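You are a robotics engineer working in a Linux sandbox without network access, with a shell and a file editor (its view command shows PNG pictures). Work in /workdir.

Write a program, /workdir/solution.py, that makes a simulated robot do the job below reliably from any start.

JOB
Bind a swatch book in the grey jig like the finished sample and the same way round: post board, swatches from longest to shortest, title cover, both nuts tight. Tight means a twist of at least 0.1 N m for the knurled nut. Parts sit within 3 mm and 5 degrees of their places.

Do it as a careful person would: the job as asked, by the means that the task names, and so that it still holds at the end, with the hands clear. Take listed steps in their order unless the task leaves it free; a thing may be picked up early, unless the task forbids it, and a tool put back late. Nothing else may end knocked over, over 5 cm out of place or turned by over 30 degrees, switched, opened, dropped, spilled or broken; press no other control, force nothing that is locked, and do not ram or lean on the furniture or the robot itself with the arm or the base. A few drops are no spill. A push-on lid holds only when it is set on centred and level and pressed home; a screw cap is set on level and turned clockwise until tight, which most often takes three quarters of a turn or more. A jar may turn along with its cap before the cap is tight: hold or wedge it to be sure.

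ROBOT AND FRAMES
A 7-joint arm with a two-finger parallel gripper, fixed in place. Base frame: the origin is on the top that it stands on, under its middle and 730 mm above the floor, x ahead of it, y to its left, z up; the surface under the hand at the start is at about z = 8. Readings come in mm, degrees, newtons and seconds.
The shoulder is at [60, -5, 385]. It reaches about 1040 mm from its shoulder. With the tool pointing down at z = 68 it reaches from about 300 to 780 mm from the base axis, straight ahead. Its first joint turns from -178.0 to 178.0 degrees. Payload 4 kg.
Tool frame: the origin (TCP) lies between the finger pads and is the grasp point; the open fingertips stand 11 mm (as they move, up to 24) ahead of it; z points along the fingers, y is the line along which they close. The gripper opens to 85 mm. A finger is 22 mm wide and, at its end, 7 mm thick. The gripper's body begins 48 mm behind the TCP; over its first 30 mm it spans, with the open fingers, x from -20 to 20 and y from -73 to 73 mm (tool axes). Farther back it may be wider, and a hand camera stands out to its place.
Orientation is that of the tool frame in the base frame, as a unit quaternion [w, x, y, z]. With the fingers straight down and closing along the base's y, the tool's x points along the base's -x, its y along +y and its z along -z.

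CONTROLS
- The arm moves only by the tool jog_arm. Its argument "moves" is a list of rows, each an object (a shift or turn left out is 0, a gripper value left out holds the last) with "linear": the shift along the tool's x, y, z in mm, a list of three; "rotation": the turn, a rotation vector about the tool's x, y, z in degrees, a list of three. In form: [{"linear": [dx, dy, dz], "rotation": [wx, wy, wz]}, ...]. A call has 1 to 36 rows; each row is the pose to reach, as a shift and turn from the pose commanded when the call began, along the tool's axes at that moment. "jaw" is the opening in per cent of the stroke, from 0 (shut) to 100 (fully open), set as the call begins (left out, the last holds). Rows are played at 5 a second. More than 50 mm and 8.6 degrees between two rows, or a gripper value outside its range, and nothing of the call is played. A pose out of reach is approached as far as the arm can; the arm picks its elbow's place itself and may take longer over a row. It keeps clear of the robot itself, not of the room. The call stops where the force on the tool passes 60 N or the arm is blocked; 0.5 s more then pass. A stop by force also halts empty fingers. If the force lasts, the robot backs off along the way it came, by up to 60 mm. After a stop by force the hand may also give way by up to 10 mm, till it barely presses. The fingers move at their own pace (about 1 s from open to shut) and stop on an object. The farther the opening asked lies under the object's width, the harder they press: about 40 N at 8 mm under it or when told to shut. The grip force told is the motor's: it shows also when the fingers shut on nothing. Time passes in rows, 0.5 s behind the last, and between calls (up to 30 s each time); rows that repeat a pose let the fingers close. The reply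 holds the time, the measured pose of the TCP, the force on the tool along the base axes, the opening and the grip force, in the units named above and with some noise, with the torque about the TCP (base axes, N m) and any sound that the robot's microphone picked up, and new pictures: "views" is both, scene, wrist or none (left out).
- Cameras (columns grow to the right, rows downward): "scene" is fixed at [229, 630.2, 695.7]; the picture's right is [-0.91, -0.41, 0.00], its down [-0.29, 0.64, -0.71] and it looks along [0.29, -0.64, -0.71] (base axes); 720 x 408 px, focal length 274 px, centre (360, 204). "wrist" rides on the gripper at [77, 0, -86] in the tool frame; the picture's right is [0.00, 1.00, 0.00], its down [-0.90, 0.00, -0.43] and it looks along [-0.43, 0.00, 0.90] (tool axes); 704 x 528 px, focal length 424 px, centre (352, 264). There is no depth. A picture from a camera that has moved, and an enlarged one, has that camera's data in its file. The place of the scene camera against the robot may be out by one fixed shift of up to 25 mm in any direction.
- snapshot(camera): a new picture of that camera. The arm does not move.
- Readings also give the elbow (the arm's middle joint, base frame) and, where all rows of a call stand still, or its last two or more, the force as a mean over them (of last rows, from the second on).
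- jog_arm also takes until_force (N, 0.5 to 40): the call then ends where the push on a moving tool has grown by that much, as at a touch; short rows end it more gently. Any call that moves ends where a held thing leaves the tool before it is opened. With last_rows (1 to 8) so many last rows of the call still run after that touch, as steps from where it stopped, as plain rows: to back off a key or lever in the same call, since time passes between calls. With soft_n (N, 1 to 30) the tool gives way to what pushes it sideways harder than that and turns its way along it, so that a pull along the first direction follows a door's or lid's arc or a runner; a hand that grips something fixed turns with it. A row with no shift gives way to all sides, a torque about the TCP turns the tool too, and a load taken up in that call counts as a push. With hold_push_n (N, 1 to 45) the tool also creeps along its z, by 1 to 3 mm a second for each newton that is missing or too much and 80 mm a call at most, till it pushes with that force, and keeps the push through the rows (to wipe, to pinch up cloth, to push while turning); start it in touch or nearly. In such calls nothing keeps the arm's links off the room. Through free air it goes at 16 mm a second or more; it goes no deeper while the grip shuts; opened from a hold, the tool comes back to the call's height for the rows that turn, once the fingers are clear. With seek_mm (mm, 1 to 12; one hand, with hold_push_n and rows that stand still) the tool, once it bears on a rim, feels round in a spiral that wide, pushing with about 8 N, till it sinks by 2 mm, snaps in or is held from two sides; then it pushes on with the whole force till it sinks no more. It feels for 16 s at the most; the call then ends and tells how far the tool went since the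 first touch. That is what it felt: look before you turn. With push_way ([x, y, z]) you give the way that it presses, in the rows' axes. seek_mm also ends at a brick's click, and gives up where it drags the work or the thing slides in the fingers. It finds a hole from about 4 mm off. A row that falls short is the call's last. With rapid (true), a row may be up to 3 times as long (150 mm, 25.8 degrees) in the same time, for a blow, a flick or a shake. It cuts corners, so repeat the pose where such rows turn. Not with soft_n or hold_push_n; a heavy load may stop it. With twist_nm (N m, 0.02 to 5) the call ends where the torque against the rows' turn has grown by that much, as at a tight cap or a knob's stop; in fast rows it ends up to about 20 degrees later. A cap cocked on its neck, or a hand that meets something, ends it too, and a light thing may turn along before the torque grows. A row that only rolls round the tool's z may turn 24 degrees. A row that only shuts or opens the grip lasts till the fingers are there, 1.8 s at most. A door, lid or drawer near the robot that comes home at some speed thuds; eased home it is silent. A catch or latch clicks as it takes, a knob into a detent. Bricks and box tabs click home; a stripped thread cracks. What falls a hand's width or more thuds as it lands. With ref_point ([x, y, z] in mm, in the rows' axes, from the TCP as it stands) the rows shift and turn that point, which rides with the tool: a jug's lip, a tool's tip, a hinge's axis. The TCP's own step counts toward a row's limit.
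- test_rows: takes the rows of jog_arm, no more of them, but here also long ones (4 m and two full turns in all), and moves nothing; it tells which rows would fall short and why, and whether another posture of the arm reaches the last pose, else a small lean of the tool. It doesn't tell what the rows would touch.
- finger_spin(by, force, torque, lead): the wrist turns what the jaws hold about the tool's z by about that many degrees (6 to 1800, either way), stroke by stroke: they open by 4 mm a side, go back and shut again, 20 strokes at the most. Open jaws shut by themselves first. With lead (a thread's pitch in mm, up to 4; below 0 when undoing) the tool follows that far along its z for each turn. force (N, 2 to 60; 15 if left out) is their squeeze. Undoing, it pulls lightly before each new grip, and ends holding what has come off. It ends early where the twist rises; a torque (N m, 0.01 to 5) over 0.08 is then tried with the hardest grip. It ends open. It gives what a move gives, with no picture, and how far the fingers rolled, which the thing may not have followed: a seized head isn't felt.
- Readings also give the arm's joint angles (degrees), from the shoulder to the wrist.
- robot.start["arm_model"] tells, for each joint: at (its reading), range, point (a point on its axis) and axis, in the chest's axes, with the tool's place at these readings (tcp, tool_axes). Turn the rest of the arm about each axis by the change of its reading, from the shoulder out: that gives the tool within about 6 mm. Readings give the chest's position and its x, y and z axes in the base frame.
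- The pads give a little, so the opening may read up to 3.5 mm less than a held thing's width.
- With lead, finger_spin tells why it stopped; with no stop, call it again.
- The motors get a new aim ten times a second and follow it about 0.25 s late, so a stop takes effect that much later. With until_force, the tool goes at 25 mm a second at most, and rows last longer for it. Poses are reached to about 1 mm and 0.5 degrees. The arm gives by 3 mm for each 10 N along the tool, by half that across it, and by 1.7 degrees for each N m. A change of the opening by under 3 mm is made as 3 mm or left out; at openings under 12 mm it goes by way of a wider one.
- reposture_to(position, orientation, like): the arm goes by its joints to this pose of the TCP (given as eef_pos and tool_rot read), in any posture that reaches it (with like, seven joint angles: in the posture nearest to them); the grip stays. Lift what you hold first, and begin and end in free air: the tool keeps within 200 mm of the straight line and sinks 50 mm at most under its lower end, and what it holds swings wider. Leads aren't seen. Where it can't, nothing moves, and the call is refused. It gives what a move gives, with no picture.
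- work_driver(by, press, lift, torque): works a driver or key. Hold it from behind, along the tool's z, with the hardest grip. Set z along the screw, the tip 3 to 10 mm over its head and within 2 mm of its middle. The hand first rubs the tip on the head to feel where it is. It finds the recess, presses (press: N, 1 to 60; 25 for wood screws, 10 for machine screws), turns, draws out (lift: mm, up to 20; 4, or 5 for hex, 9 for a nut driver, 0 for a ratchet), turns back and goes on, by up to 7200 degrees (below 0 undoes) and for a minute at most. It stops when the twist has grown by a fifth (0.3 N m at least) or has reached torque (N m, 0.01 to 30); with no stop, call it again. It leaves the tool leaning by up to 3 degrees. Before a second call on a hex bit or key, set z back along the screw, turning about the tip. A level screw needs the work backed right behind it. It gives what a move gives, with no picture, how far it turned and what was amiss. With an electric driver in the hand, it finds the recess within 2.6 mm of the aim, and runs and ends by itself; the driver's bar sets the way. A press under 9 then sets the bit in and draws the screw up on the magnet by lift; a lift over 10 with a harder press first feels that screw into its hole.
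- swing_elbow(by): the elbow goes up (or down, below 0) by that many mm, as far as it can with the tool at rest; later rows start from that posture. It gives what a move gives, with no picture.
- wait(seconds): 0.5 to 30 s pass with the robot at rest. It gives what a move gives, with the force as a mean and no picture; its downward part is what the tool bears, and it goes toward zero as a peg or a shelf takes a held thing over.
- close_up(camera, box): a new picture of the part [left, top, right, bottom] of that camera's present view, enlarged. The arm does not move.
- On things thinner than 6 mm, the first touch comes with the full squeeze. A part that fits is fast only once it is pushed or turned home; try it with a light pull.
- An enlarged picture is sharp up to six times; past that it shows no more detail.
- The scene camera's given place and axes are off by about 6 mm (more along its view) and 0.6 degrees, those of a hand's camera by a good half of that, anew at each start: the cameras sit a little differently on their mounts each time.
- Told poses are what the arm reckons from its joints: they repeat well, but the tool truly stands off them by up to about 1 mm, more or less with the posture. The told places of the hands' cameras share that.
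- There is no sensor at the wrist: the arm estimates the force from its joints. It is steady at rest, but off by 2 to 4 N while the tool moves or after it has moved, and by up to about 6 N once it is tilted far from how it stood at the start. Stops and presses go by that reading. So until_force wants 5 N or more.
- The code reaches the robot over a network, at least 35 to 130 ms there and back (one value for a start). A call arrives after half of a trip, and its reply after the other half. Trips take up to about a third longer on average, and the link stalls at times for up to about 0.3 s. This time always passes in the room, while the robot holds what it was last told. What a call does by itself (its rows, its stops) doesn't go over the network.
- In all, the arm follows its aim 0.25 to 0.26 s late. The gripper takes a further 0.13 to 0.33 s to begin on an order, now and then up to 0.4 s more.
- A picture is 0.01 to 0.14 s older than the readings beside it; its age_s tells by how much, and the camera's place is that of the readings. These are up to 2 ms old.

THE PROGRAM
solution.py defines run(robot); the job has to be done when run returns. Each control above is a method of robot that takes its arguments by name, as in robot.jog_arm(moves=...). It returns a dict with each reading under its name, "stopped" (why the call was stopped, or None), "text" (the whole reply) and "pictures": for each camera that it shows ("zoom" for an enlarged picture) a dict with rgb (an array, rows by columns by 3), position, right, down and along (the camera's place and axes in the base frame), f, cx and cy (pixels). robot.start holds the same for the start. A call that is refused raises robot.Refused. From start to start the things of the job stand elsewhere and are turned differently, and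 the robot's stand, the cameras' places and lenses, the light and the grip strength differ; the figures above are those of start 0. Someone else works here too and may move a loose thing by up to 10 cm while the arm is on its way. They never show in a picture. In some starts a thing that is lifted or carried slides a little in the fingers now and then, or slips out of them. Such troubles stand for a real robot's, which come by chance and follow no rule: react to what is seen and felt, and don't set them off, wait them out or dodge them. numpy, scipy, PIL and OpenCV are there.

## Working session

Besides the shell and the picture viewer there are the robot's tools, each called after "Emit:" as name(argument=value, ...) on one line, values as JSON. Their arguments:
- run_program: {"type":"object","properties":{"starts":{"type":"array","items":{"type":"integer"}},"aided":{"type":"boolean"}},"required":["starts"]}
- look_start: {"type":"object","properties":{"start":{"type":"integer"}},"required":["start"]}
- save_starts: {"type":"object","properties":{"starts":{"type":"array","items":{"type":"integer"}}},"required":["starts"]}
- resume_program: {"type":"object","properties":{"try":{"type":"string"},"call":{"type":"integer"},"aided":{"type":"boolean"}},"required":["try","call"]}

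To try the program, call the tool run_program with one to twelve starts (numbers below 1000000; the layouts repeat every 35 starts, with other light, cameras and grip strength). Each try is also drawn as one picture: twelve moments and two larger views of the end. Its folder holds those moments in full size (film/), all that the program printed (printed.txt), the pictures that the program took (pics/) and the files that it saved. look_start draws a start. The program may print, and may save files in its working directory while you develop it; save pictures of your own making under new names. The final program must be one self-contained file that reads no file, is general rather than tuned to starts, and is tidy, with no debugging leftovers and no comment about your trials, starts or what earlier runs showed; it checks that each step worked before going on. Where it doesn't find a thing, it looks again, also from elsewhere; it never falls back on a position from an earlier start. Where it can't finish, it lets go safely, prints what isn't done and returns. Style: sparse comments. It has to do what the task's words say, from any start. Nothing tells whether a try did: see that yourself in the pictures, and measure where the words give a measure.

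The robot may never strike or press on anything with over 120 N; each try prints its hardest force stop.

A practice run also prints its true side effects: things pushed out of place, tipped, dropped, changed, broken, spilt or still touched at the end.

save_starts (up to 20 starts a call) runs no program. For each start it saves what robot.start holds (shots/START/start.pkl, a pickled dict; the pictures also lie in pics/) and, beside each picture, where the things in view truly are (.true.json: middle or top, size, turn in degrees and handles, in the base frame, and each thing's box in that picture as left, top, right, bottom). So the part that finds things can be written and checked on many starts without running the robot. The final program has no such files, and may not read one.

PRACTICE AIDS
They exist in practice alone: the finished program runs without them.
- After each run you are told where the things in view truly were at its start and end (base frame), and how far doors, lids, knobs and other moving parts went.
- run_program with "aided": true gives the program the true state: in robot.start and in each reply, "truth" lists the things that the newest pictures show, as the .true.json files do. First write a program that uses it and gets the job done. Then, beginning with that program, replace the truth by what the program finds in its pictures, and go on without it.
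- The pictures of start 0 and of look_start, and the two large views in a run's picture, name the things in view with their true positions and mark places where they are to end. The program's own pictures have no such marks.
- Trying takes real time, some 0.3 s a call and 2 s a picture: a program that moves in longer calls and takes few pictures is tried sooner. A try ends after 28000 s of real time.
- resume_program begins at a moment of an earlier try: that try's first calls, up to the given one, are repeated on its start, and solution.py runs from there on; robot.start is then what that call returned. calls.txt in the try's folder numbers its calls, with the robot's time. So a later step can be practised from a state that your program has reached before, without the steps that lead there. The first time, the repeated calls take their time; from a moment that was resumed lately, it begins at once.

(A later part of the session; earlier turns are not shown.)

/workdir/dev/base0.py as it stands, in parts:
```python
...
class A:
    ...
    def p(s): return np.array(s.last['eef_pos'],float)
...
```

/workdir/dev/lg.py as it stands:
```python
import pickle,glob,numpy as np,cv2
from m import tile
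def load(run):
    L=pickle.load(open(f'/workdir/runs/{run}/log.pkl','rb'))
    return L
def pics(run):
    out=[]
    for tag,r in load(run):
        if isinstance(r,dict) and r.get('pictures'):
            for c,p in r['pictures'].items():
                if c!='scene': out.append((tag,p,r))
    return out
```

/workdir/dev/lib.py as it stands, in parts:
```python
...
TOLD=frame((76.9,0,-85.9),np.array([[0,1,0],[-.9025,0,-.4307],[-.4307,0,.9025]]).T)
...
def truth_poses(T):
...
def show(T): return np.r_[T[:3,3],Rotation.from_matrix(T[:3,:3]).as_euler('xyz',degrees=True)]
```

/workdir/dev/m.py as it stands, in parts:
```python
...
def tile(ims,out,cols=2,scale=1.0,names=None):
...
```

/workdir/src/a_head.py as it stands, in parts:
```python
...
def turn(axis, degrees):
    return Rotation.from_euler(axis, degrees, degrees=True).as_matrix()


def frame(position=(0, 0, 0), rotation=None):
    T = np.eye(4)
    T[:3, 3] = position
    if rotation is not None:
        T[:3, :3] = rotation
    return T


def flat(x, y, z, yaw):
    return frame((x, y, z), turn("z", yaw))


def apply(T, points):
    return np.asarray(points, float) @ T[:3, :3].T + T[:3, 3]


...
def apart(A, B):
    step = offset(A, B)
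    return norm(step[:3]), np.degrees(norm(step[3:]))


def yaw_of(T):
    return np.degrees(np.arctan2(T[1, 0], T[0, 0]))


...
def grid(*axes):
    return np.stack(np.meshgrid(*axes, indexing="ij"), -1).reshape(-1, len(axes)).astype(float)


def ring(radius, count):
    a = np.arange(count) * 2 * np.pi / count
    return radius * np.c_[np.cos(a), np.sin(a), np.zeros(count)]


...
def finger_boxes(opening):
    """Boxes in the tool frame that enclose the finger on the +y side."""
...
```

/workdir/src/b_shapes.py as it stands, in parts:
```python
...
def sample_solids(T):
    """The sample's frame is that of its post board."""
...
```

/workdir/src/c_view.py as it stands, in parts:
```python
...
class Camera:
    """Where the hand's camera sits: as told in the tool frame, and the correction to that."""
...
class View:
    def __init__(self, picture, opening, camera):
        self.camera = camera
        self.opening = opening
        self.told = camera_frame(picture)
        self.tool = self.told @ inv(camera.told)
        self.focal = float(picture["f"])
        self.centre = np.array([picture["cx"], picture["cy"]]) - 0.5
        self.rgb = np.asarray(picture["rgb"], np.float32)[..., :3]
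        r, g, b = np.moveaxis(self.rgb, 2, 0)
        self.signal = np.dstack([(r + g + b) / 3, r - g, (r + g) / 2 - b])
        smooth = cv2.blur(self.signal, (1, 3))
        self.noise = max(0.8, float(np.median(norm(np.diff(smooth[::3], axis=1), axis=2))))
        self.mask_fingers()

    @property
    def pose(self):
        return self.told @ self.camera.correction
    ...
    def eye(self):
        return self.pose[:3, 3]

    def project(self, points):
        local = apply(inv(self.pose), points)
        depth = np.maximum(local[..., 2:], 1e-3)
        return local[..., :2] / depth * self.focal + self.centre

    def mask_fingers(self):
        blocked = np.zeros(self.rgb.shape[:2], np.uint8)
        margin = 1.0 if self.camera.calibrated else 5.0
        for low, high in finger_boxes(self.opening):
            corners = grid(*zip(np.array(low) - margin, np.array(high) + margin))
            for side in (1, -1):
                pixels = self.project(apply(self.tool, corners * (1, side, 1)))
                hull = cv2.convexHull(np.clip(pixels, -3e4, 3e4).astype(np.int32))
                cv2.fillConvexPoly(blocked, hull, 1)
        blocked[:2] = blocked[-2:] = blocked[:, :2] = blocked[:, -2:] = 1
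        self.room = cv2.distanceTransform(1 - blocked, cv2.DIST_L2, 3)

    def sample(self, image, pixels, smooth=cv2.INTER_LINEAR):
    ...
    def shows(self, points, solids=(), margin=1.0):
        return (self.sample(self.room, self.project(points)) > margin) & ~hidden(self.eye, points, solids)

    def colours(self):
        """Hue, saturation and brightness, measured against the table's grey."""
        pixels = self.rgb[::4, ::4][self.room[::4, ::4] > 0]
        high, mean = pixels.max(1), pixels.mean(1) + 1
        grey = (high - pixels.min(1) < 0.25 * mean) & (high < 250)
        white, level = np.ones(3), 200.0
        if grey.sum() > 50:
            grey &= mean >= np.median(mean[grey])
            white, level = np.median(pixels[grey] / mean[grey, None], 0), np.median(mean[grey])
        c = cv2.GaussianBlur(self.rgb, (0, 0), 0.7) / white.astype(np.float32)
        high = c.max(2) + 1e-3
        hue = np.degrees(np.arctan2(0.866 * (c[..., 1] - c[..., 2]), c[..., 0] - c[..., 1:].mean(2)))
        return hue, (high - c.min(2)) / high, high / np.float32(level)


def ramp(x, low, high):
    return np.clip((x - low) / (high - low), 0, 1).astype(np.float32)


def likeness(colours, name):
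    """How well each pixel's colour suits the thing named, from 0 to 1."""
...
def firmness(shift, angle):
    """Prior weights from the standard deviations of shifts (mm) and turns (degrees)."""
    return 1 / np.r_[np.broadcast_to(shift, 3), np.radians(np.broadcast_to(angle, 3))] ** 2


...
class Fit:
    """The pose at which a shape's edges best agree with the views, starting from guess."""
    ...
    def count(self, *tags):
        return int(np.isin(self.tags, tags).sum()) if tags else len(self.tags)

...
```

```bash
cd /workdir/dev; python3 -c "
from lib import *
ps=pics('007_start3')
print([t for t,p,r in ps])
tile([p['rgb'][:,:,::-1] for t,p,r in ps[:12]],'/tmp/m.png',3,.8,[t for t,p,r in ps[:12]])
"
```

```text
['high', 'far', 'roll0', 'roll+', 'roll-', 'jig', 'board', 'sw164', 'sw134', 'sw114', 'sw94', 'nut', 'nut']
```

View /tmp/m.png

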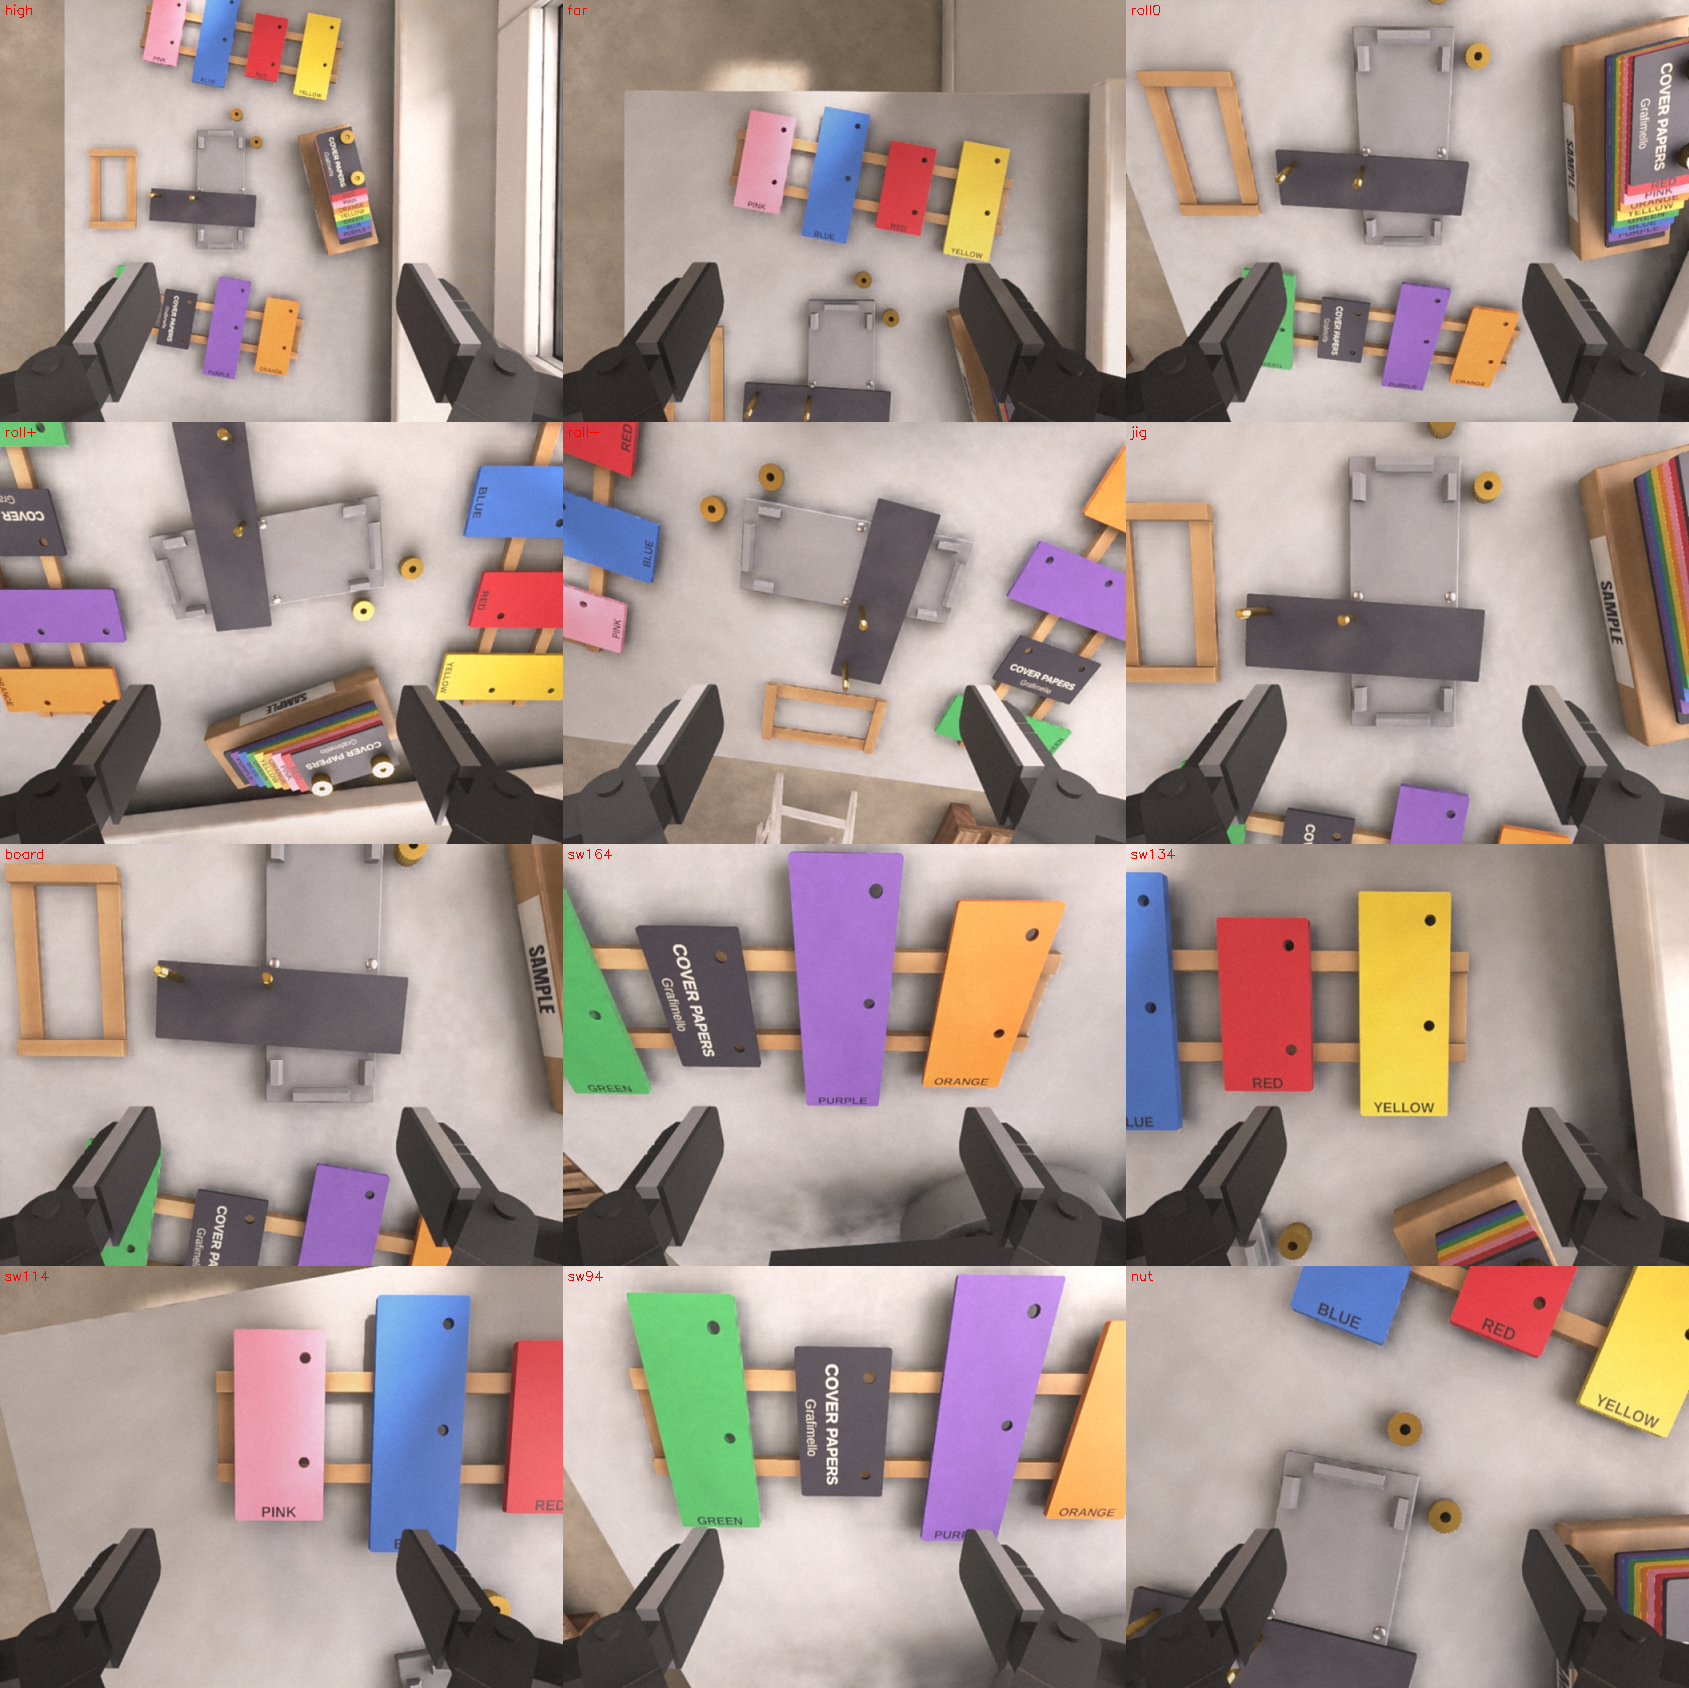

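```bash
cd /workdir; grep -h -i -A6 "test" runs/00[256]*/printed.txt runs/00[256]*/out.txt 2>/dev/null | cut -c1-420 | head -50; ls runs/006_start4 runs/005_start4; cat runs/007_start8/out.txt | cut -c1-220 | head -30; nproc; free -g | head -2
```

```text
runs/005_start4:
calls.txt
film
film.png
log.pkl
pics
printed.txt
solution.py

runs/006_start4:
calls.txt
film
film.png
log.pkl
pics
printed.txt
solution.py
2
               total        used        free      shared  buff/cache   available
Mem:               3           0           3           0           0           3cat: runs/007_start8/out.txt: No such file or directory
```

```bash
cd /workdir; python3 - <<'E'
import json,glob
for s in range(35):
    T=json.load(open(f'shots/{s}/pics/000_scene.true.json'))['things']
    g=lambda n:[t for t in T if n in t['name']]
    sw=g('swatch')+g('title')
    import numpy as np
    c=np.array([t['centre'] for t in sw])
    h=g('handle')
    print(s,'near',c[c[:,0]<500][:,:2].mean(0).round(),'far',c[c[:,0]>500][:,:2].mean(0).round(),'smp',[(t['centre'][:2],t['yaw']) for t in g('sample')],'brd',[(t['centre'],t['yaw'],t['tilt']) for t in g('board')],'nuts',[t['centre'][:2] for t in g('nut')],'win',[t['centre'][1] for t in h][:1])
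E
```

```text
0 near [269.  73.] far [753.  83.] smp [([485.0, -157.0], 156.0)] brd [([552.0, 199.0, 30.0], 36.0, 3)] nuts [[842.0, 277.0], [426.0, 139.0]] win [-329.0]
1 near [308. 156.] far [760. 191.] smp [([517.0, -36.0], 171.0)] brd [([526.0, 297.0, 31.0], -20.0, 2)] nuts [[650.0, -107.0], [279.0, 359.0]] win [-229.0]
2 near [294. 155.] far [736. 206.] smp [([536.0, -16.0], 167.0)] brd [([545.0, 303.0, 31.0], 145.0, 0)] nuts [[332.0, 381.0], [553.0, 76.0]] win [-229.0]
3 near [308. 170.] far [770. 106.] smp [([530.0, -52.0], -165.0)] brd [([499.0, 169.0, 31.0], -94.0, 0)] nuts [[654.0, 114.0], [608.0, 81.0]] win [-229.0]
4 near [330. 149.] far [728. 129.] smp [] brd [([512.0, 288.0, 31.0], 165.0, 0)] nuts [[835.0, 192.0], [510.0, 80.0]] win []
5 near [264. 196.] far [781. 115.] smp [([498.0, -31.0], -151.0)] brd [([605.0, 268.0, 31.0], -60.0, 0)] nuts [[513.0, 191.0], [473.0, 214.0]] win [-229.0]
6 near [320. 111.] far [784.  61.] smp [] brd [([606.0, 171.0, 30.0], 114.0, 5)] nuts [[583.0, -34.0], [473.0, 137.0]] win []
7 near [267. 138.] far [728.  27.] smp [([464.0, -83.0], -177.0)] brd [([445.0, 227.0, 29.0], 65.0, 7)] nuts [[551.0, 190.0], [559.0, 140.0]] win []
8 near [ 271. -199.] far [ 758. -228.] smp [] brd [([609.0, -19.0, 29.0], -120.0, 14)] nuts [[738.0, -18.0], [421.0, 4.0]] win []
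9 near [264. 204.] far [755.  61.] smp [([524.0, -39.0], 167.0)] brd [([544.0, 152.0, 31.0], 105.0, 0)] nuts [[383.0, 219.0], [425.0, 199.0]] win []
10 near [286. 180.] far [738. 152.] smp [([526.0, -40.0], -175.0)] brd [([520.0, 281.0, 31.0], -172.0, 0)] nuts [[495.0, 204.0], [435.0, 85.0]] win []
11 near [312. 148.] far [759. 150.] smp [([503.0, -63.0], 168.0)] brd [([555.0, 285.0, 31.0], 166.0, 0)] nuts [[847.0, 334.0], [483.0, 76.0]] win []
12 near [291. 176.] far [760.  94.] smp [([535.0, -48.0], -169.0)] brd [([512.0, 286.0, 31.0], 138.0, 3)] nuts [[436.0, 73.0], [651.0, 158.0]] win [-229.0]
13 near [299. 144.] far [780. 196.] smp [([521.0, -20.0], -159.0)] brd [([426.0, 268.0, 28.0], 65.0, 5)] nuts [[619.0, 193.0], [562.0, 233.0]] win []
14 near [ 266. -166.] far [711. -88.] smp [([630.0, -338.0], 178.0)] brd [([448.0, -40.0, 31.0], -161.0, 3)] nuts [[429.0, 62.0], [583.0, 58.0]] win [-529.0]
15 near [ 329. -195.] far [ 712. -103.] smp [] brd [([528.0, 38.0, 31.0], 170.0, 0)] nuts [[563.0, -56.0]] win [-529.0]
16 near [218. 193.] far [704. 135.] smp [([456.0, 13.0], 153.0)] brd [([463.0, 252.0, 29.0], 13.0, 14)] nuts [[750.0, 347.0], [602.0, 307.0]] win []
17 near [261. 155.] far [710.  90.] smp [([410.0, -90.0], -178.0)] brd [([524.0, 240.0, 29.0], -26.0, 9)] nuts [[359.0, 265.0], [443.0, 21.0]] win []
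18 near [258. 181.] far [773. 142.] smp [([574.0, -47.0], -171.0)] brd [([496.0, 303.0, 31.0], 165.0, 0)] nuts [[624.0, 68.0], [432.0, -1.0]] win [-229.0]
19 near [270. 212.] far [709. 124.] smp [] brd [([507.0, 167.0, 31.0], -82.0, 0)] nuts [[421.0, 247.0], [318.0, 1.0]] win []
20 near [222. 168.] far [699. 132.] smp [([418.0, -103.0], 169.0)] brd [([483.0, 235.0, 27.0], 95.0, 2)] nuts [[592.0, 61.0], [445.0, -6.0]] win [-279.0]
21 near [320. 118.] far [750.  94.] smp [([546.0, -104.0], -156.0)] brd [([599.0, 199.0, 31.0], -119.0, 7)] nuts [[408.0, -159.0], [604.0, 104.0]] win []
22 near [310. 192.] far [749. 168.] smp [] brd [([543.0, 329.0, 31.0], -156.0, 0)] nuts [[611.0, 78.0], [597.0, 227.0]] win []
23 near [263. 103.] far [749. 153.] smp [([494.0, 18.0], 171.0)] brd [([526.0, 317.0, 31.0], 160.0, 0)] nuts [[618.0, 232.0], [629.0, -6.0]] win []
24 near [242. 161.] far [690. 137.] smp [([431.0, -61.0], -157.0)] brd [([462.0, 276.0, 30.0], 177.0, 15)] nuts [[552.0, 74.0], [367.0, 344.0]] win [-229.0]
25 near [289.  69.] far [760.  60.] smp [([510.0, -99.0], -169.0)] brd [([595.0, 284.0, 32.0], 26.0, 3)] nuts [[547.0, 27.0], [383.0, 114.0]] win [-279.0]
26 near [296. 190.] far [744. 153.] smp [([513.0, -24.0], -178.0)] brd [([569.0, 304.0, 30.0], 50.0, 3)] nuts [[462.0, -123.0], [418.0, 108.0]] win []
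27 near [309. 123.] far [778. 142.] smp [] brd [([588.0, 291.0, 31.0], -24.0, 0)] nuts [[555.0, 176.0], [487.0, 171.0]] win []
28 near [314. 156.] far [724.  69.] smp [([503.0, -61.0], -176.0)] brd [([584.0, 318.0, 31.0], -165.0, 0)] nuts [[441.0, 226.0], [596.0, 204.0]] win [-229.0]
29 near [ 251. -168.] far [ 726. -127.] smp [([488.0, -296.0], -153.0)] brd [([457.0, 92.0, 31.0], 179.0, 0)] nuts [[560.0, -53.0], [610.0, -50.0]] win [-479.0]
30 near [286. 215.] far [772. 217.] smp [([539.0, -45.0], 174.0)] brd [([475.0, 248.0, 28.0], -149.0, 7)] nuts [[567.0, 71.0], [427.0, 83.0]] win []
31 near [288. 184.] far [740. 117.] smp [] brd [([575.0, 346.0, 31.0], 3.0, 2)] nuts [[435.0, 324.0], [418.0, 95.0]] win []
32 near [294. 180.] far [728. 204.] smp [([575.0, -61.0], -165.0)] brd [([533.0, 299.0, 31.0], 17.0, 0)] nuts [[638.0, 386.0]] win []
33 near [ 268. -160.] far [725. -85.] smp [([515.0, -328.0], -177.0)] brd [([519.0, -154.0, 31.0], -106.0, 0)] nuts [[827.0, -154.0], [424.0, -207.0]] win []
34 near [248. 141.] far [709. 200.] smp [([446.0, -61.0], 165.0)] brd [([553.0, 247.0, 31.0], -57.0, 0)] nuts [[366.0, 173.0], [419.0, 232.0]] win [-229.0]
```

```bash
cd /workdir/dev; python3 -c "
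from lib import *
for run in ['005_start4','006_start4']:
    for t,r in load(run):
        if isinstance(r,dict) and ('test' in str(t) or 'row' in r.get('text','')[:300]): print(run,t,list(r.keys()),r['text'][:700])
"; grep -n test_rows ../runs/*/solution.py | head; python3 -c "
from lib import *
ims=[];nm=[]
for run in ['007_start0','007_start8','007_start14','007_start16','007_start25']:
    ps=pics(run); ims.append(ps[0][1]['rgb'][:,:,::-1]); nm.append(run)
ps=pics('008_start4'); ims+=[p['rgb'][:,:,::-1] for t,p,r in ps if t in('sill',)]; nm+=['sill']
tile(ims,'/tmp/m.png',3,.8,nm)
"
```

```text
(no output)
```

View /tmp/m.png

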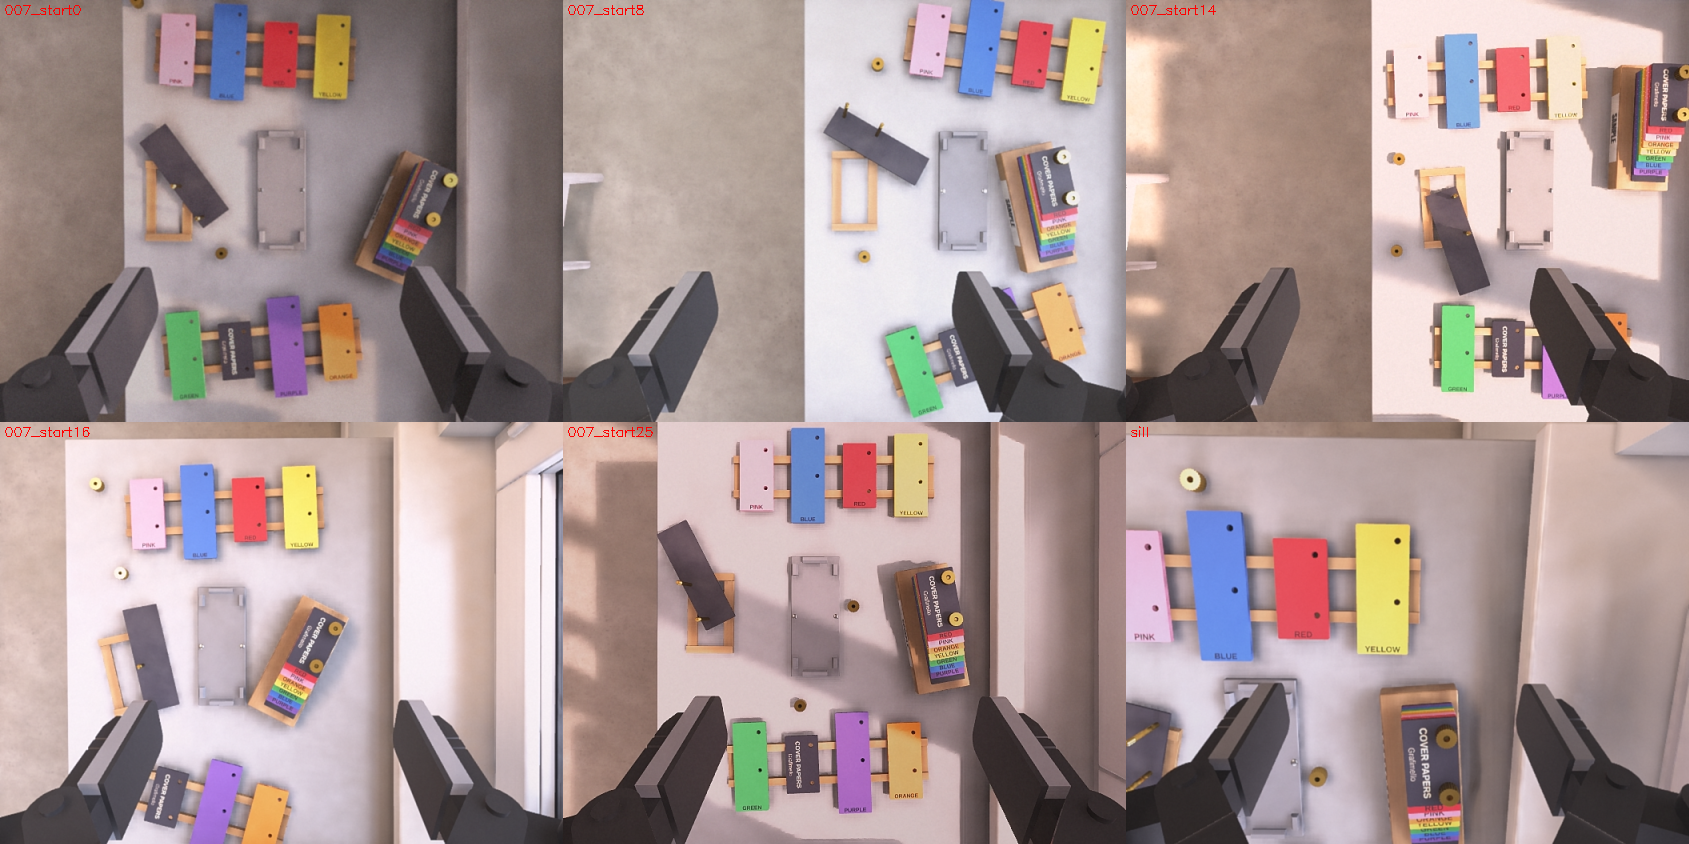

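```bash
cd /workdir; cat > src/d_find.py <<'E'
# ---------------------------------------------------------------- finding things

class Plan:
    """A view laid out flat in square cells at the level z, to try a pattern at every place."""

    def __init__(self, view, centre, radius, z, cell, border, solids=()):
        self.view, self.cell, self.z = view, cell, z
        self.border = int(border / cell) + 2
        coarse = grid(*[c + np.linspace(-radius, radius, 41) for c in centre[:2]], [z])
        coarse = coarse[view.shows(coarse) & (norm(coarse - view.eye, axis=1) < 3 * (view.eye[2] - z))]
        coarse = coarse if len(coarse) else np.array([centre])
        margin = self.border * cell + radius / 20
        axes = [np.arange(low - margin, high + margin + cell, cell)
                for low, high in zip(coarse.min(0)[:2], coarse.max(0)[:2])]
        self.places = grid(*axes, [0]).reshape(len(axes[0]), len(axes[1]), 3)
        self.blur = max(0.3, 0.35 * cell * view.focal / norm(view.eye - (*centre[:2], z)) - 0.2)
        self.shown = self.lay(view.clear_of(solids), z) > 0.99

    def lay(self, image, z):
        return self.view.sample(cv2.GaussianBlur(image, (0, 0), self.blur), self.view.project(self.places + z * UP))

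    def layer(self, image, z=None, unseen=0.45):
        return np.where(self.shown, self.lay(image, self.z if z is None else z), np.float32(unseen))

    def edge_layers(self):
        """Evidence of an edge for each of twelve directions of its normal."""
        signal = self.lay(self.view.signal, self.z)
        dx, dy = (cv2.Sobel(signal, cv2.CV_32F, *order, scale=0.25) for order in ((0, 1), (1, 0)))
        xx, yy, xy = (dx * dx).sum(2), (dy * dy).sum(2), (dx * dy).sum(2)
        power = xx + yy + 1e-3
        strength = power / (power + max(9.0, 3 * self.view.noise) ** 2)
        strength *= (power / cv2.dilate(power, np.ones((3, 3)))) ** 0.15
        sound = cv2.erode(self.shown.astype(np.uint8), np.ones((3, 3))) > 0
        layers = []
        for angle in np.radians(np.arange(12) * 15.0):
            c, s = float(np.cos(angle)), float(np.sin(angle))
            share = (c * c * xx + s * s * yy + 2 * c * s * xy) / power
            layers.append(np.where(sound, strength * share ** 6, np.float32(0.4)))
        return layers

    def at(self, layer, point=(0, 0)):
        i, j = (self.border + int(round(p / self.cell)) for p in point[:2])
        rows, columns = np.array(layer.shape[:2]) - 2 * self.border
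        return layer[i:i + rows, j:j + columns]

    def mean(self, layer, points):
        return sum(self.at(layer, p) for p in points) / np.float32(len(points))

    def best(self, score_at, yaws, count, least, spacing=12.0):
        """The best places as (x, y, yaw, score)."""
        top = chosen = None
        for yaw in yaws:
            score = score_at(yaw)
            if top is None:
                top, chosen = score, np.full(score.shape, float(yaw))
            else:
                chosen[score > top] = yaw
                top = np.maximum(top, score)
        places, found = self.at(self.places)[..., :2], []
        while len(found) < count and top.max() > least:
            index = np.unravel_index(top.argmax(), top.shape)
            found.append((*places[index], chosen[index], float(top[index])))
            top[norm(places - places[index], axis=2) < spacing] = 0
        return found


def outlines(view, name, size, centre, radius, z, solids, slack=0):
    """Places where the view shows a rectangle of that size in the named thing's colour."""
    half = np.array(size) / 2
    plan = Plan(view, centre, radius, z, 2.0, norm(half), solids)
    edges = [cv2.dilate(layer, np.ones((1 + 2 * slack,) * 2)) for layer in plan.edge_layers()]
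    colour = plan.layer(cv2.blur(likeness(view.colours, name), (3, 3)))
    sides = [(grid([s * half[0]], np.linspace(-0.85, 0.85, 7) * half[1], [0]), 0) for s in (1, -1)]
    sides += [(grid(np.linspace(-0.92, 0.92, 11) * half[0], [s * half[1]], [0]), 90) for s in (1, -1)]
    inside = grid(np.linspace(-0.85, 0.85, 6) * half[0], np.linspace(-0.75, 0.75, 3) * half[1], [0])

    def score_at(yaw):
        R = turn("z", yaw).T
        score = plan.mean(colour, inside @ R) ** 2
        for points, normal in sides:
            score *= 0.1 + plan.mean(edges[int(round((yaw + normal) / 15)) % 12], points @ R)
        return score

    return plan.best(score_at, np.arange(0, 180, 3), 4, 0.012)


def share(views, name, points, solids=()):
    """How well the colour at these points suits the thing named."""
    values = [v.sample(likeness(v.colours, name), v.project(points))[v.shows(points, solids)] for v in views]
    return float(np.concatenate(values).sum() / (sum(map(len, values)) + 1))


def fit_plate(name, guess, views, solids, error, loose):
    prior = firmness((20, 20, 4.0), (6, 3, 10)) if loose else firmness((20, 20, 1.5), (0.7, 0.4, 10))
    return Fit(SHAPES[name], guess, views, prior, error, solids)


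def plate_quality(name, fit, views, solids):
    """From 0 to 1: how well outline, holes or posts, and colour agree with the views."""
    length, thickness = PLATES[name]
    if min(fit.count("left", "right"), fit.count("head", "tail"), fit.count("hole", "post")) < 10:
        return 0.0
    sides = [fit.score(tag) if fit.count(tag) > 8 else 0.45 for tag in ("head", "tail", "left", "right")]
    face = grid(np.linspace(HEAD - length + 5, HEAD - 5, 12), [-23, -7, 8, 23], [thickness])
    colour = share(views, name, apply(fit.pose, face), solids)
    return float(np.prod(np.array(sides) + 0.05) ** 0.25 * (fit.score("hole", "post") + 0.05) ** 0.5 * colour ** 0.5)


def find_plate(name, views, centre, radius, solids, loose=False, z=REST_TOP):
    """The plate's pose, sought in the first view and fitted to all; loose if it may lie askew."""
    length, thickness = PLATES[name]
    middle = frame((length / 2 - HEAD, 0, 0))
    about = frame(rotation=turn("z", 180))
    best, pose = 0.42, None
    for x, y, yaw, _ in outlines(views[0], name, (length, WIDTH), centre, radius, z + thickness, solids, 2 * loose):
        T = fit_plate(name, flat(x, y, z, yaw) @ middle, views, solids, 5.0 if loose else 2.5, loose).pose
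        for guess in (T, T @ inv(middle) @ about @ middle):
            fit = fit_plate(name, guess, views, solids, 2.0, loose)
            quality = plate_quality(name, fit, views, solids)
            note("plate", name, show(fit.pose), round(quality, 2), round(_, 3), [round(fit.score(t), 2) for t in ("head", "tail", "left", "right", "hole", "post")])  #D
            if quality > best:
                best, pose = quality, fit.pose
        if best > 0.7:
            break
    return pose


def fit_jig(guess, views, solids, error):
    return Fit(JIG, guess, views, firmness((20, 20, 0.7), (0.15, 0.1, 10)), error, solids,
               flat(*guess[:2, 3], 0, yaw_of(guess)))


def find_jig(views, centre, radius, solids):
    best, pose = 0.3, None
    for x, y, yaw, _ in outlines(views[0], "jig", (196, 79), centre, radius, JIG_TOP, solids):
        fit = fit_jig(flat(x, y, 0, yaw), views, solids, 3.0)
        quality = np.sqrt(fit.score("plate") * fit.score("stop")) * (fit.count("stop") > 100)
        note("jig", show(fit.pose), round(_, 3), round(fit.score("plate"), 2), round(fit.score("stop"), 2))  #D
        if quality > best:
            best, pose = quality, fit.pose
    return pose


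def find_sample(views, centre, radius):
    """Finds the sample by the row of coloured swatch ends behind its cover."""
    view = views[0]
    plan = Plan(view, centre, radius, SAMPLE_BASE + 20, 2.5, 125)
    stripes = []
    for name in (*SWATCHES, COVER):
        length, thickness = PLATES[name]
        along = [-40, -15, 15, 40] if name == COVER else [HEAD - length + 3, HEAD - length + 7]
        layer = plan.layer(likeness(view.colours, name), SAMPLE_BASE + LEVEL[name] + thickness, 0.3)
        stripes.append((layer, grid(along, [-21, 0, 21], [0])))

    def score_at(yaw):
        R = turn("z", yaw).T
        return np.prod([0.15 + plan.mean(layer, points @ R) for layer, points in stripes], 0) ** (1 / len(stripes))

    for x, y, yaw, _ in plan.best(score_at, np.arange(0, 360, 6), 1, 0.55):
        fit = Fit(BOOKS[COVER], flat(x, y, SAMPLE_BASE, yaw), views, firmness((8, 8, 1), (0.2, 0.2, 6)), 4.0)
        note("sample", show(fit.pose), round(_, 2), round(fit.score(), 2))  #D
        return fit.pose
    return None


def fit_nut(position, views, solids, error, sure=0.7):
    return Fit(NUT, frame(position), views, firmness((20, 20, sure), 0.1), error, solids)


def nut_quality(fit, views, solids):
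    if fit.count("hole") < 12 or fit.count("rim") < 20:
        return 0.0
    brass = share(views, "brass", apply(fit.pose, np.r_[ring(6.5, 16) + NUT_H * UP, ring(1.5, 4) + NUT_H * UP]), solids)
    return float(np.sqrt(fit.score("rim") * fit.score("hole")) * (0.85 + 0.15 * brass))


def find_nuts(views, centre, radius, solids, z=0.0):
    """The places of nuts that lie flat, the surest first."""
    view = views[0]
    plan = Plan(view, centre, radius, z + NUT_H, 1.0, 16, solids)
    edges = plan.edge_layers()
    light = plan.layer(view.colours[2], unseen=0.0)
    brass = plan.layer(cv2.dilate(likeness(view.colours, "brass"), np.ones((3, 3))), unseen=0.0)

    def round_edge(size):
        return sum(plan.at(edges[k % 12], p) for k, p in enumerate(ring(size, 24))) / 24

    def score_at(_):
        face = plan.mean(light, ring(6.5, 12))
        darker = ramp((face - plan.mean(light, ring(1.2, 4))) / (face + 0.02), 0.0, 0.3)
        tint = np.maximum(plan.mean(brass, ring(6.5, 12)), 0.7 * ramp(face, 0.85, 1.0))
        return round_edge(NUT_R) * round_edge(HOLE_R + 0.3) ** 0.5 * darker ** 0.5 * tint

    found = []
    for x, y, _, score in plan.best(score_at, [0], 6, 0.15):
        fit = fit_nut((x, y, z), views, solids, 1.5)
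        quality = nut_quality(fit, views, solids)
        note("nut", fit.pose[:3, 3], round(score, 2), round(quality, 2), round(fit.score("rim"), 2), round(fit.score("hole"), 2))  #D
        if quality > 0.45:
            found.append((quality * score, fit.pose[:3, 3]))
    return [position for _, position in sorted(found, key=lambda item: -item[0])]


E
python3 - <<'E'
import re
p='/workdir/src/c_view.py'; s=open(p).read()
s=s.replace('''        self.mask_fingers()

''','''        self.mask_fingers()
        self.colours = self.measure_colours()

''')
s=s.replace('''    def mask_fingers(self):
        blocked = np.zeros(self.rgb.shape[:2], np.uint8)
        margin = 1.0 if self.camera.calibrated else 5.0
        for low, high in finger_boxes(self.opening):
            corners = grid(*zip(np.array(low) - margin, np.array(high) + margin))
            for side in (1, -1):
                pixels = self.project(apply(self.tool, corners * (1, side, 1)))
                hull = cv2.convexHull(np.clip(pixels, -3e4, 3e4).astype(np.int32))
                cv2.fillConvexPoly(blocked, hull, 1)
        blocked[:2]''','''    def silhouette(self, solids, margin=0.0):
        covered = np.zeros(self.rgb.shape[:2], np.uint8)
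        for T, low, high in solids:
            corners = apply(T, grid(*zip(np.array(low) - margin, np.array(high) + margin)))
            if apply(inv(self.pose), corners)[:, 2].min() > 1:
                hull = cv2.convexHull(np.clip(self.project(corners), -3e4, 3e4).astype(np.int32))
                cv2.fillConvexPoly(covered, hull, 1)
        return covered

    def clear_of(self, solids):
        return ((self.room > 1) & (self.silhouette(solids) == 0)).astype(np.float32)

    def mask_fingers(self):
        fingers = [(self.tool @ flat(0, 0, 0, yaw), *box) for box in finger_boxes(self.opening) for yaw in (0, 180)]
        blocked = self.silhouette(fingers, 1.0 if self.camera.calibrated else 5.0)
        blocked[:2]''')
s=s.replace("    def colours(self):","    def measure_colours(self):")
s=s.replace("return hue, (high - c.min(2)) / high, high / np.float32(level)","return hue, (high - c.min(2)) / high, high / np.float32(level)")
open(p,'w').write(s)
p='/workdir/dev/lib.py'; s=open(p).read()
s+='''
NOTES=[]
def note(*a): NOTES.append(a)
def flush(pre='   '):
    for a in NOTES: print(pre,*a)
    NOTES.clear()
'''
open(p,'w').write(s)
E
cat > dev/t_find.py <<'E'
from lib import *
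for run in sys.argv[1:]:
    L=load(run); T=[r for t,r in L if t=='truth']; T=T[0] if T else json.load(open('../shots/4/pics/000_scene.true.json'))['things']
    P,nuts=truth_poses(T)
    cam=Camera(TOLD); ps=pics(run)
    v=View(ps[0][1],85.2,cam); c=np.array([520,40,0.])
    print('==',run,'nuts',nuts)
    t0=time.time(); S=find_sample([v],c,520); print('sample',S is not None and show(S),'sample' in P and show(P['sample']),round(time.time()-t0,1)); flush()
    sol=sample_solids(S) if S is not None else []
    t0=time.time(); J=find_jig([v],c,520,sol); print('jig',round(time.time()-t0,1)); flush()
    for n in PLATES:
        t0=time.time(); X=find_plate(n,[v],c,520,sol,n==BOARD); ok=X is not None and apart(X,P[n])[0]<12 and apart(X,P[n])[1]<16
        print(n,'OK' if ok else 'BAD',X is not None and np.round(apart(X,P[n]),1),round(time.time()-t0,1),sorted([a[3] for a in NOTES])[::-1])
        if not ok: print('   true',show(P[n])); flush()
        NOTES.clear()
    t0=time.time(); N=find_nuts([v],c,520,sol); print('nuts',round(time.time()-t0,1)); flush()
E
cd dev; python3 t_find.py 007_start0 007_start14 007_start3
```

```text
== 007_start0 nuts [array([842., 277.]), array([426., 139.])]
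sample [ 520.8  -179.37   26.17    0.11    0.01  -23.5 ] False 0.3
    sample [ 520.8  -179.37   26.17    0.11    0.01  -23.5 ] 0.81 0.58
jig 0.4
    jig [533.24  41.73   1.27  -0.01  -0.01   0.21] 0.17 0.73 0.63
    jig [523.54  41.53   0.85  -0.     0.01   0.39] 0.105 0.61 0.27
    jig [533.8   54.19   0.27   0.02  -0.01   3.97] 0.059 0.3 0.27
    jig [807.57 224.67   0.2   -0.03   0.   177.26] 0.054 0.59 0.35
post board OK [9.3 6. ] 0.3 [0.76, 0.39]
purple swatch OK [4.4 0.5] 0.3 [0.84, 0.31]
blue swatch OK [5.8 0.6] 0.3 [0.87, 0.31]
green swatch OK [2.6 0.3] 0.3 [0.82, 0.33]
yellow swatch OK [5.2 0.4] 0.3 [0.9, 0.3]
orange swatch OK [2.5 0.4] 0.3 [0.86, 0.39]
pink swatch OK [6.  1.1] 0.3 [0.81, 0.3]
red swatch OK [5.5 0.4] 0.3 [0.86, 0.37]
title cover OK [2.9 0.4] 0.4 [0.62, 0.34, 0.27, 0.26, 0.25, 0.24, 0.24, 0.18]
nuts 0.4
    nut [428.6  141.75  -0.1 ] 0.75 0.89 0.9 0.89
== 007_start14 nuts [array([429.,  62.]), array([583.,  58.])]
sample [ 673.63 -354.33   24.79    0.14   -0.15   -3.58] False 0.3
    sample [ 673.63 -354.33   24.79    0.14   -0.15   -3.58] 1.11 0.73
jig 0.3
    jig [ 533.62 -163.15    0.04    0.05   -0.     -0.28] 0.206 0.82 0.86
    jig [ 524.14 -163.18   -0.27    0.04    0.01   -0.38] 0.124 0.7 0.64
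    jig [ 444.   -422.27    0.01    0.     -0.      0.05] 0.059 0.58 0.12
    jig [748.75  19.63  -0.35  -0.02  -0.01 175.42] 0.059 0.28 0.23
post board OK [6.  2.1] 0.3 [0.81, 0.37]
purple swatch BAD False 0.3 [0.0, 0.0, 0.0, 0.0, 0.0, 0.0, 0.0, 0.0]
   true [ 299.99 -208.61    8.      0.      0.     -1.  ]
    plate purple swatch [ 682.9  -345.53    8.06   -0.03   -0.     87.64] 0.0 0.025 [0.79, 0.0, 0.0, 0.07, 0.0, 0.0]
    plate purple swatch [ 680.28 -415.51    8.02    0.      0.    -92.33] 0.0 0.025 [0.0, 0.79, 0.07, 0.0, 0.0, 0.0]
    plate purple swatch [ 673.52 -345.09    8.07   -0.03   -0.     87.53] 0.0 0.024 [0.78, 0.0, 0.23, 0.11, 0.0, 0.0]
    plate purple swatch [ 670.62 -415.05    8.04    0.01    0.    -92.48] 0.0 0.024 [0.0, 0.78, 0.12, 0.27, 0.0, 0.0]
    plate purple swatch [ 696.34 -346.07    8.04   -0.05    0.     88.04] 0.0 0.024 [0.77, 0.0, 0.08, 0.1, 0.0, 0.0]
    plate purple swatch [ 693.84 -415.99    8.04    0.05   -0.    -92.  ] 0.0 0.024 [0.0, 0.77, 0.1, 0.07, 0.0, 0.0]
    plate purple swatch [ 618.28 -322.87    8.04    0.03   -0.    177.61] 0.0 0.023 [0.04, 0.36, 0.0, 0.82, 0.78, 0.0]
    plate purple swatch [ 688.6  -325.8     8.     -0.02    0.     -2.47] 0.0 0.023 [0.38, 0.04, 0.82, 0.0, 0.0, 0.0]
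blue swatch OK [6.1 0.3] 0.3 [0.94, 0.31]
green swatch OK [6.6 1.1] 0.3 [0.92, 0.32]
yellow swatch OK [7.3 1.5] 0.4 [0.54, 0.24, 0.21, 0.2, 0.19, 0.18, 0.12, 0.11]
orange swatch BAD False 0.3 [0.38, 0.13, 0.09, 0.0, 0.0, 0.0, 0.0, 0.0]
   true [ 279.   -292.26    8.      0.      0.     -1.  ]
    plate orange swatch [377.12 460.09   8.27   0.01  -0.19  92.47] 0.0 0.026 [0.0, 0.0, 0.0, 0.35, 0.16, 0.0]
    plate orange swatch [376.67 432.08   8.23  -0.02   0.11 -88.61] 0.0 0.026 [0.0, 0.0, 0.33, 0.0, 0.37, 0.0]
    plate orange swatch [ 658.16 -324.57    7.93    0.03   -0.    177.58] 0.38 0.025 [0.18, 0.35, 0.0, 0.79, 0.71, 0.0]
    plate orange swatch [ 688.17 -325.81    7.96   -0.03   -0.     -2.46] 0.0 0.025 [0.36, 0.22, 0.79, 0.0, 0.0, 0.0]
    plate orange swatch [ 709.07 -295.82    7.8     0.15   -0.02   91.97] 0.09 0.025 [0.83, 0.0, 0.05, 0.73, 0.09, 0.0]
    plate orange swatch [ 709.98 -325.84    7.5    -0.21    0.04  -88.46] 0.13 0.025 [0.0, 0.83, 0.72, 0.05, 0.23, 0.0]
    plate orange swatch [ 685.8  -345.7     8.02   -0.02    0.     87.89] 0.0 0.025 [0.78, 0.0, 0.24, 0.05, 0.0, 0.0]
    plate orange swatch [ 684.83 -375.69    8.02    0.02   -0.    -92.05] 0.0 0.025 [0.0, 0.78, 0.05, 0.24, 0.0, 0.0]
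pink swatch OK [5.8 0.3] 0.4 [0.59, 0.37, 0.31, 0.28, 0.21, 0.18, 0.0, 0.0]
red swatch OK [7.1 0.7] 0.3 [0.92, 0.28]
title cover BAD False 0.3 [0.4, 0.3, 0.25, 0.25, 0.23, 0.23, 0.22, 0.2]
   true [ 266. -124.    8.    0.    0.   -1.]
    plate title cover [412.84 -56.38   7.93  -0.09   0.05  19.16] 0.23 0.156 [0.15, 0.92, 0.83, 0.93, 0.08, 0.0]
    plate title cover [ 412.88  -56.37    8.      0.08   -0.05 -160.8 ] 0.22 0.156 [0.92, 0.15, 0.93, 0.83, 0.07, 0.0]
    plate title cover [ 271.62 -127.06    7.7     0.36    0.01   -0.84] 0.4 0.136 [0.07, 0.93, 0.65, 0.0, 0.88, 0.0]
    plate title cover [ 271.86 -128.65    8.3    -0.21   -0.09  179.12] 0.23 0.136 [0.93, 0.05, 0.0, 0.65, 0.3, 0.0]
    plate title cover [ 273.36 -112.86    9.51   -0.2     0.41   -3.22] 0.25 0.093 [0.15, 0.71, 0.54, 0.28, 0.45, 0.0]
    plate title cover [ 273.4  -112.67    9.39    0.11   -0.34  176.14] 0.3 0.093 [0.73, 0.3, 0.24, 0.46, 0.55, 0.0]
    plate title cover [274.73 -97.78   7.27  -0.56  -0.26 179.15] 0.25 0.064 [0.18, 0.6, 0.89, 0.85, 0.28, 0.0]
    plate title cover [274.31 -97.8    7.88   0.32   0.39  -1.52] 0.2 0.064 [0.48, 0.2, 0.82, 0.82, 0.19, 0.0]
nuts 0.4
    nut [433.78  57.82  -0.03] 0.79 0.93 0.93 0.93
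    nut [586.19  53.67  -0.05] 0.76 0.93 0.94 0.94
== 007_start3 nuts [array([654., 114.]), array([608.,  81.])]
sample [574.72 -49.77  24.84  -0.11   0.03  14.43] False 0.4
    sample [574.72 -49.77  24.84  -0.11   0.03  14.43] 1.09 0.85
jig 0.4
    jig [503.97 300.31  -0.16  -0.01   0.01   0.21] 0.07 0.55 0.47
    jig [490.01 181.43   0.16   0.01  -0.02  91.04] 0.065 0.26 0.38
    jig [534.49 140.68   1.55  -0.01  -0.01  -0.14] 0.063 0.61 0.75
    jig [380.82 186.88   0.25   0.    -0.02 171.31] 0.06 0.49 0.27
post board OK [5.3 0.7] 0.3 [0.84, 0.34]
purple swatch OK [4.6 0.8] 0.3 [0.83, 0.3]
blue swatch OK [6.2 0.3] 0.3 [0.75, 0.3]
green swatch BAD False 0.4 [0.0, 0.0, 0.0, 0.0, 0.0, 0.0, 0.0, 0.0]
   true [352.69 290.09   8.     0.     0.    -9.  ]
    plate green swatch [ 236.71 -190.7     8.     -0.01   -0.     89.55] 0.0 0.021 [0.8, 0.0, 0.08, 0.0, 0.0, 0.0]
    plate green swatch [ 236.19 -240.68    8.      0.01    0.    -90.48] 0.0 0.021 [0.0, 0.8, 0.0, 0.08, 0.0, 0.0]
    plate green swatch [ 212.12 -200.18    8.      0.01    0.     90.  ] 0.0 0.021 [0.76, 0.0, 0.08, 0.0, 0.0, 0.0]
    plate green swatch [ 211.97 -250.14    8.     -0.01   -0.    -90.  ] 0.0 0.021 [0.0, 0.76, 0.0, 0.08, 0.0, 0.0]
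    plate green swatch [ 176.88 -200.31    7.99    0.01    0.     90.67] 0.0 0.02 [0.76, 0.0, 0.0, 0.07, 0.05, 0.0]
    plate green swatch [ 177.51 -250.31    8.     -0.01   -0.    -89.4 ] 0.0 0.02 [0.0, 0.77, 0.06, 0.0, 0.0, 0.0]
    plate green swatch [ 216.84 -200.15    8.02   -0.01   -0.     90.15] 0.0 0.02 [0.75, 0.0, 0.08, 0.0, 0.0, 0.0]
    plate green swatch [ 217.03 -250.12    8.01    0.02    0.    -89.82] 0.0 0.02 [0.0, 0.75, 0.0, 0.09, 0.0, 0.0]
yellow swatch OK [5.  0.5] 0.3 [0.82, 0.33]
orange swatch OK [4.9 0.8] 0.3 [0.9, 0.3]
pink swatch OK [7.1 0.4] 0.3 [0.72, 0.28]
red swatch OK [5.1 0.3] 0.3 [0.89, 0.35]
title cover OK [5.  0.8] 0.4 [0.65, 0.42, 0.28, 0.24, 0.21, 0.2, 0.19, 0.0]
nuts 0.3
    nut [613.15  81.73  -0.06] 0.81 0.91 0.9 0.92
    nut [658.75 114.39  -0.07] 0.8 0.91 0.91 0.92
```

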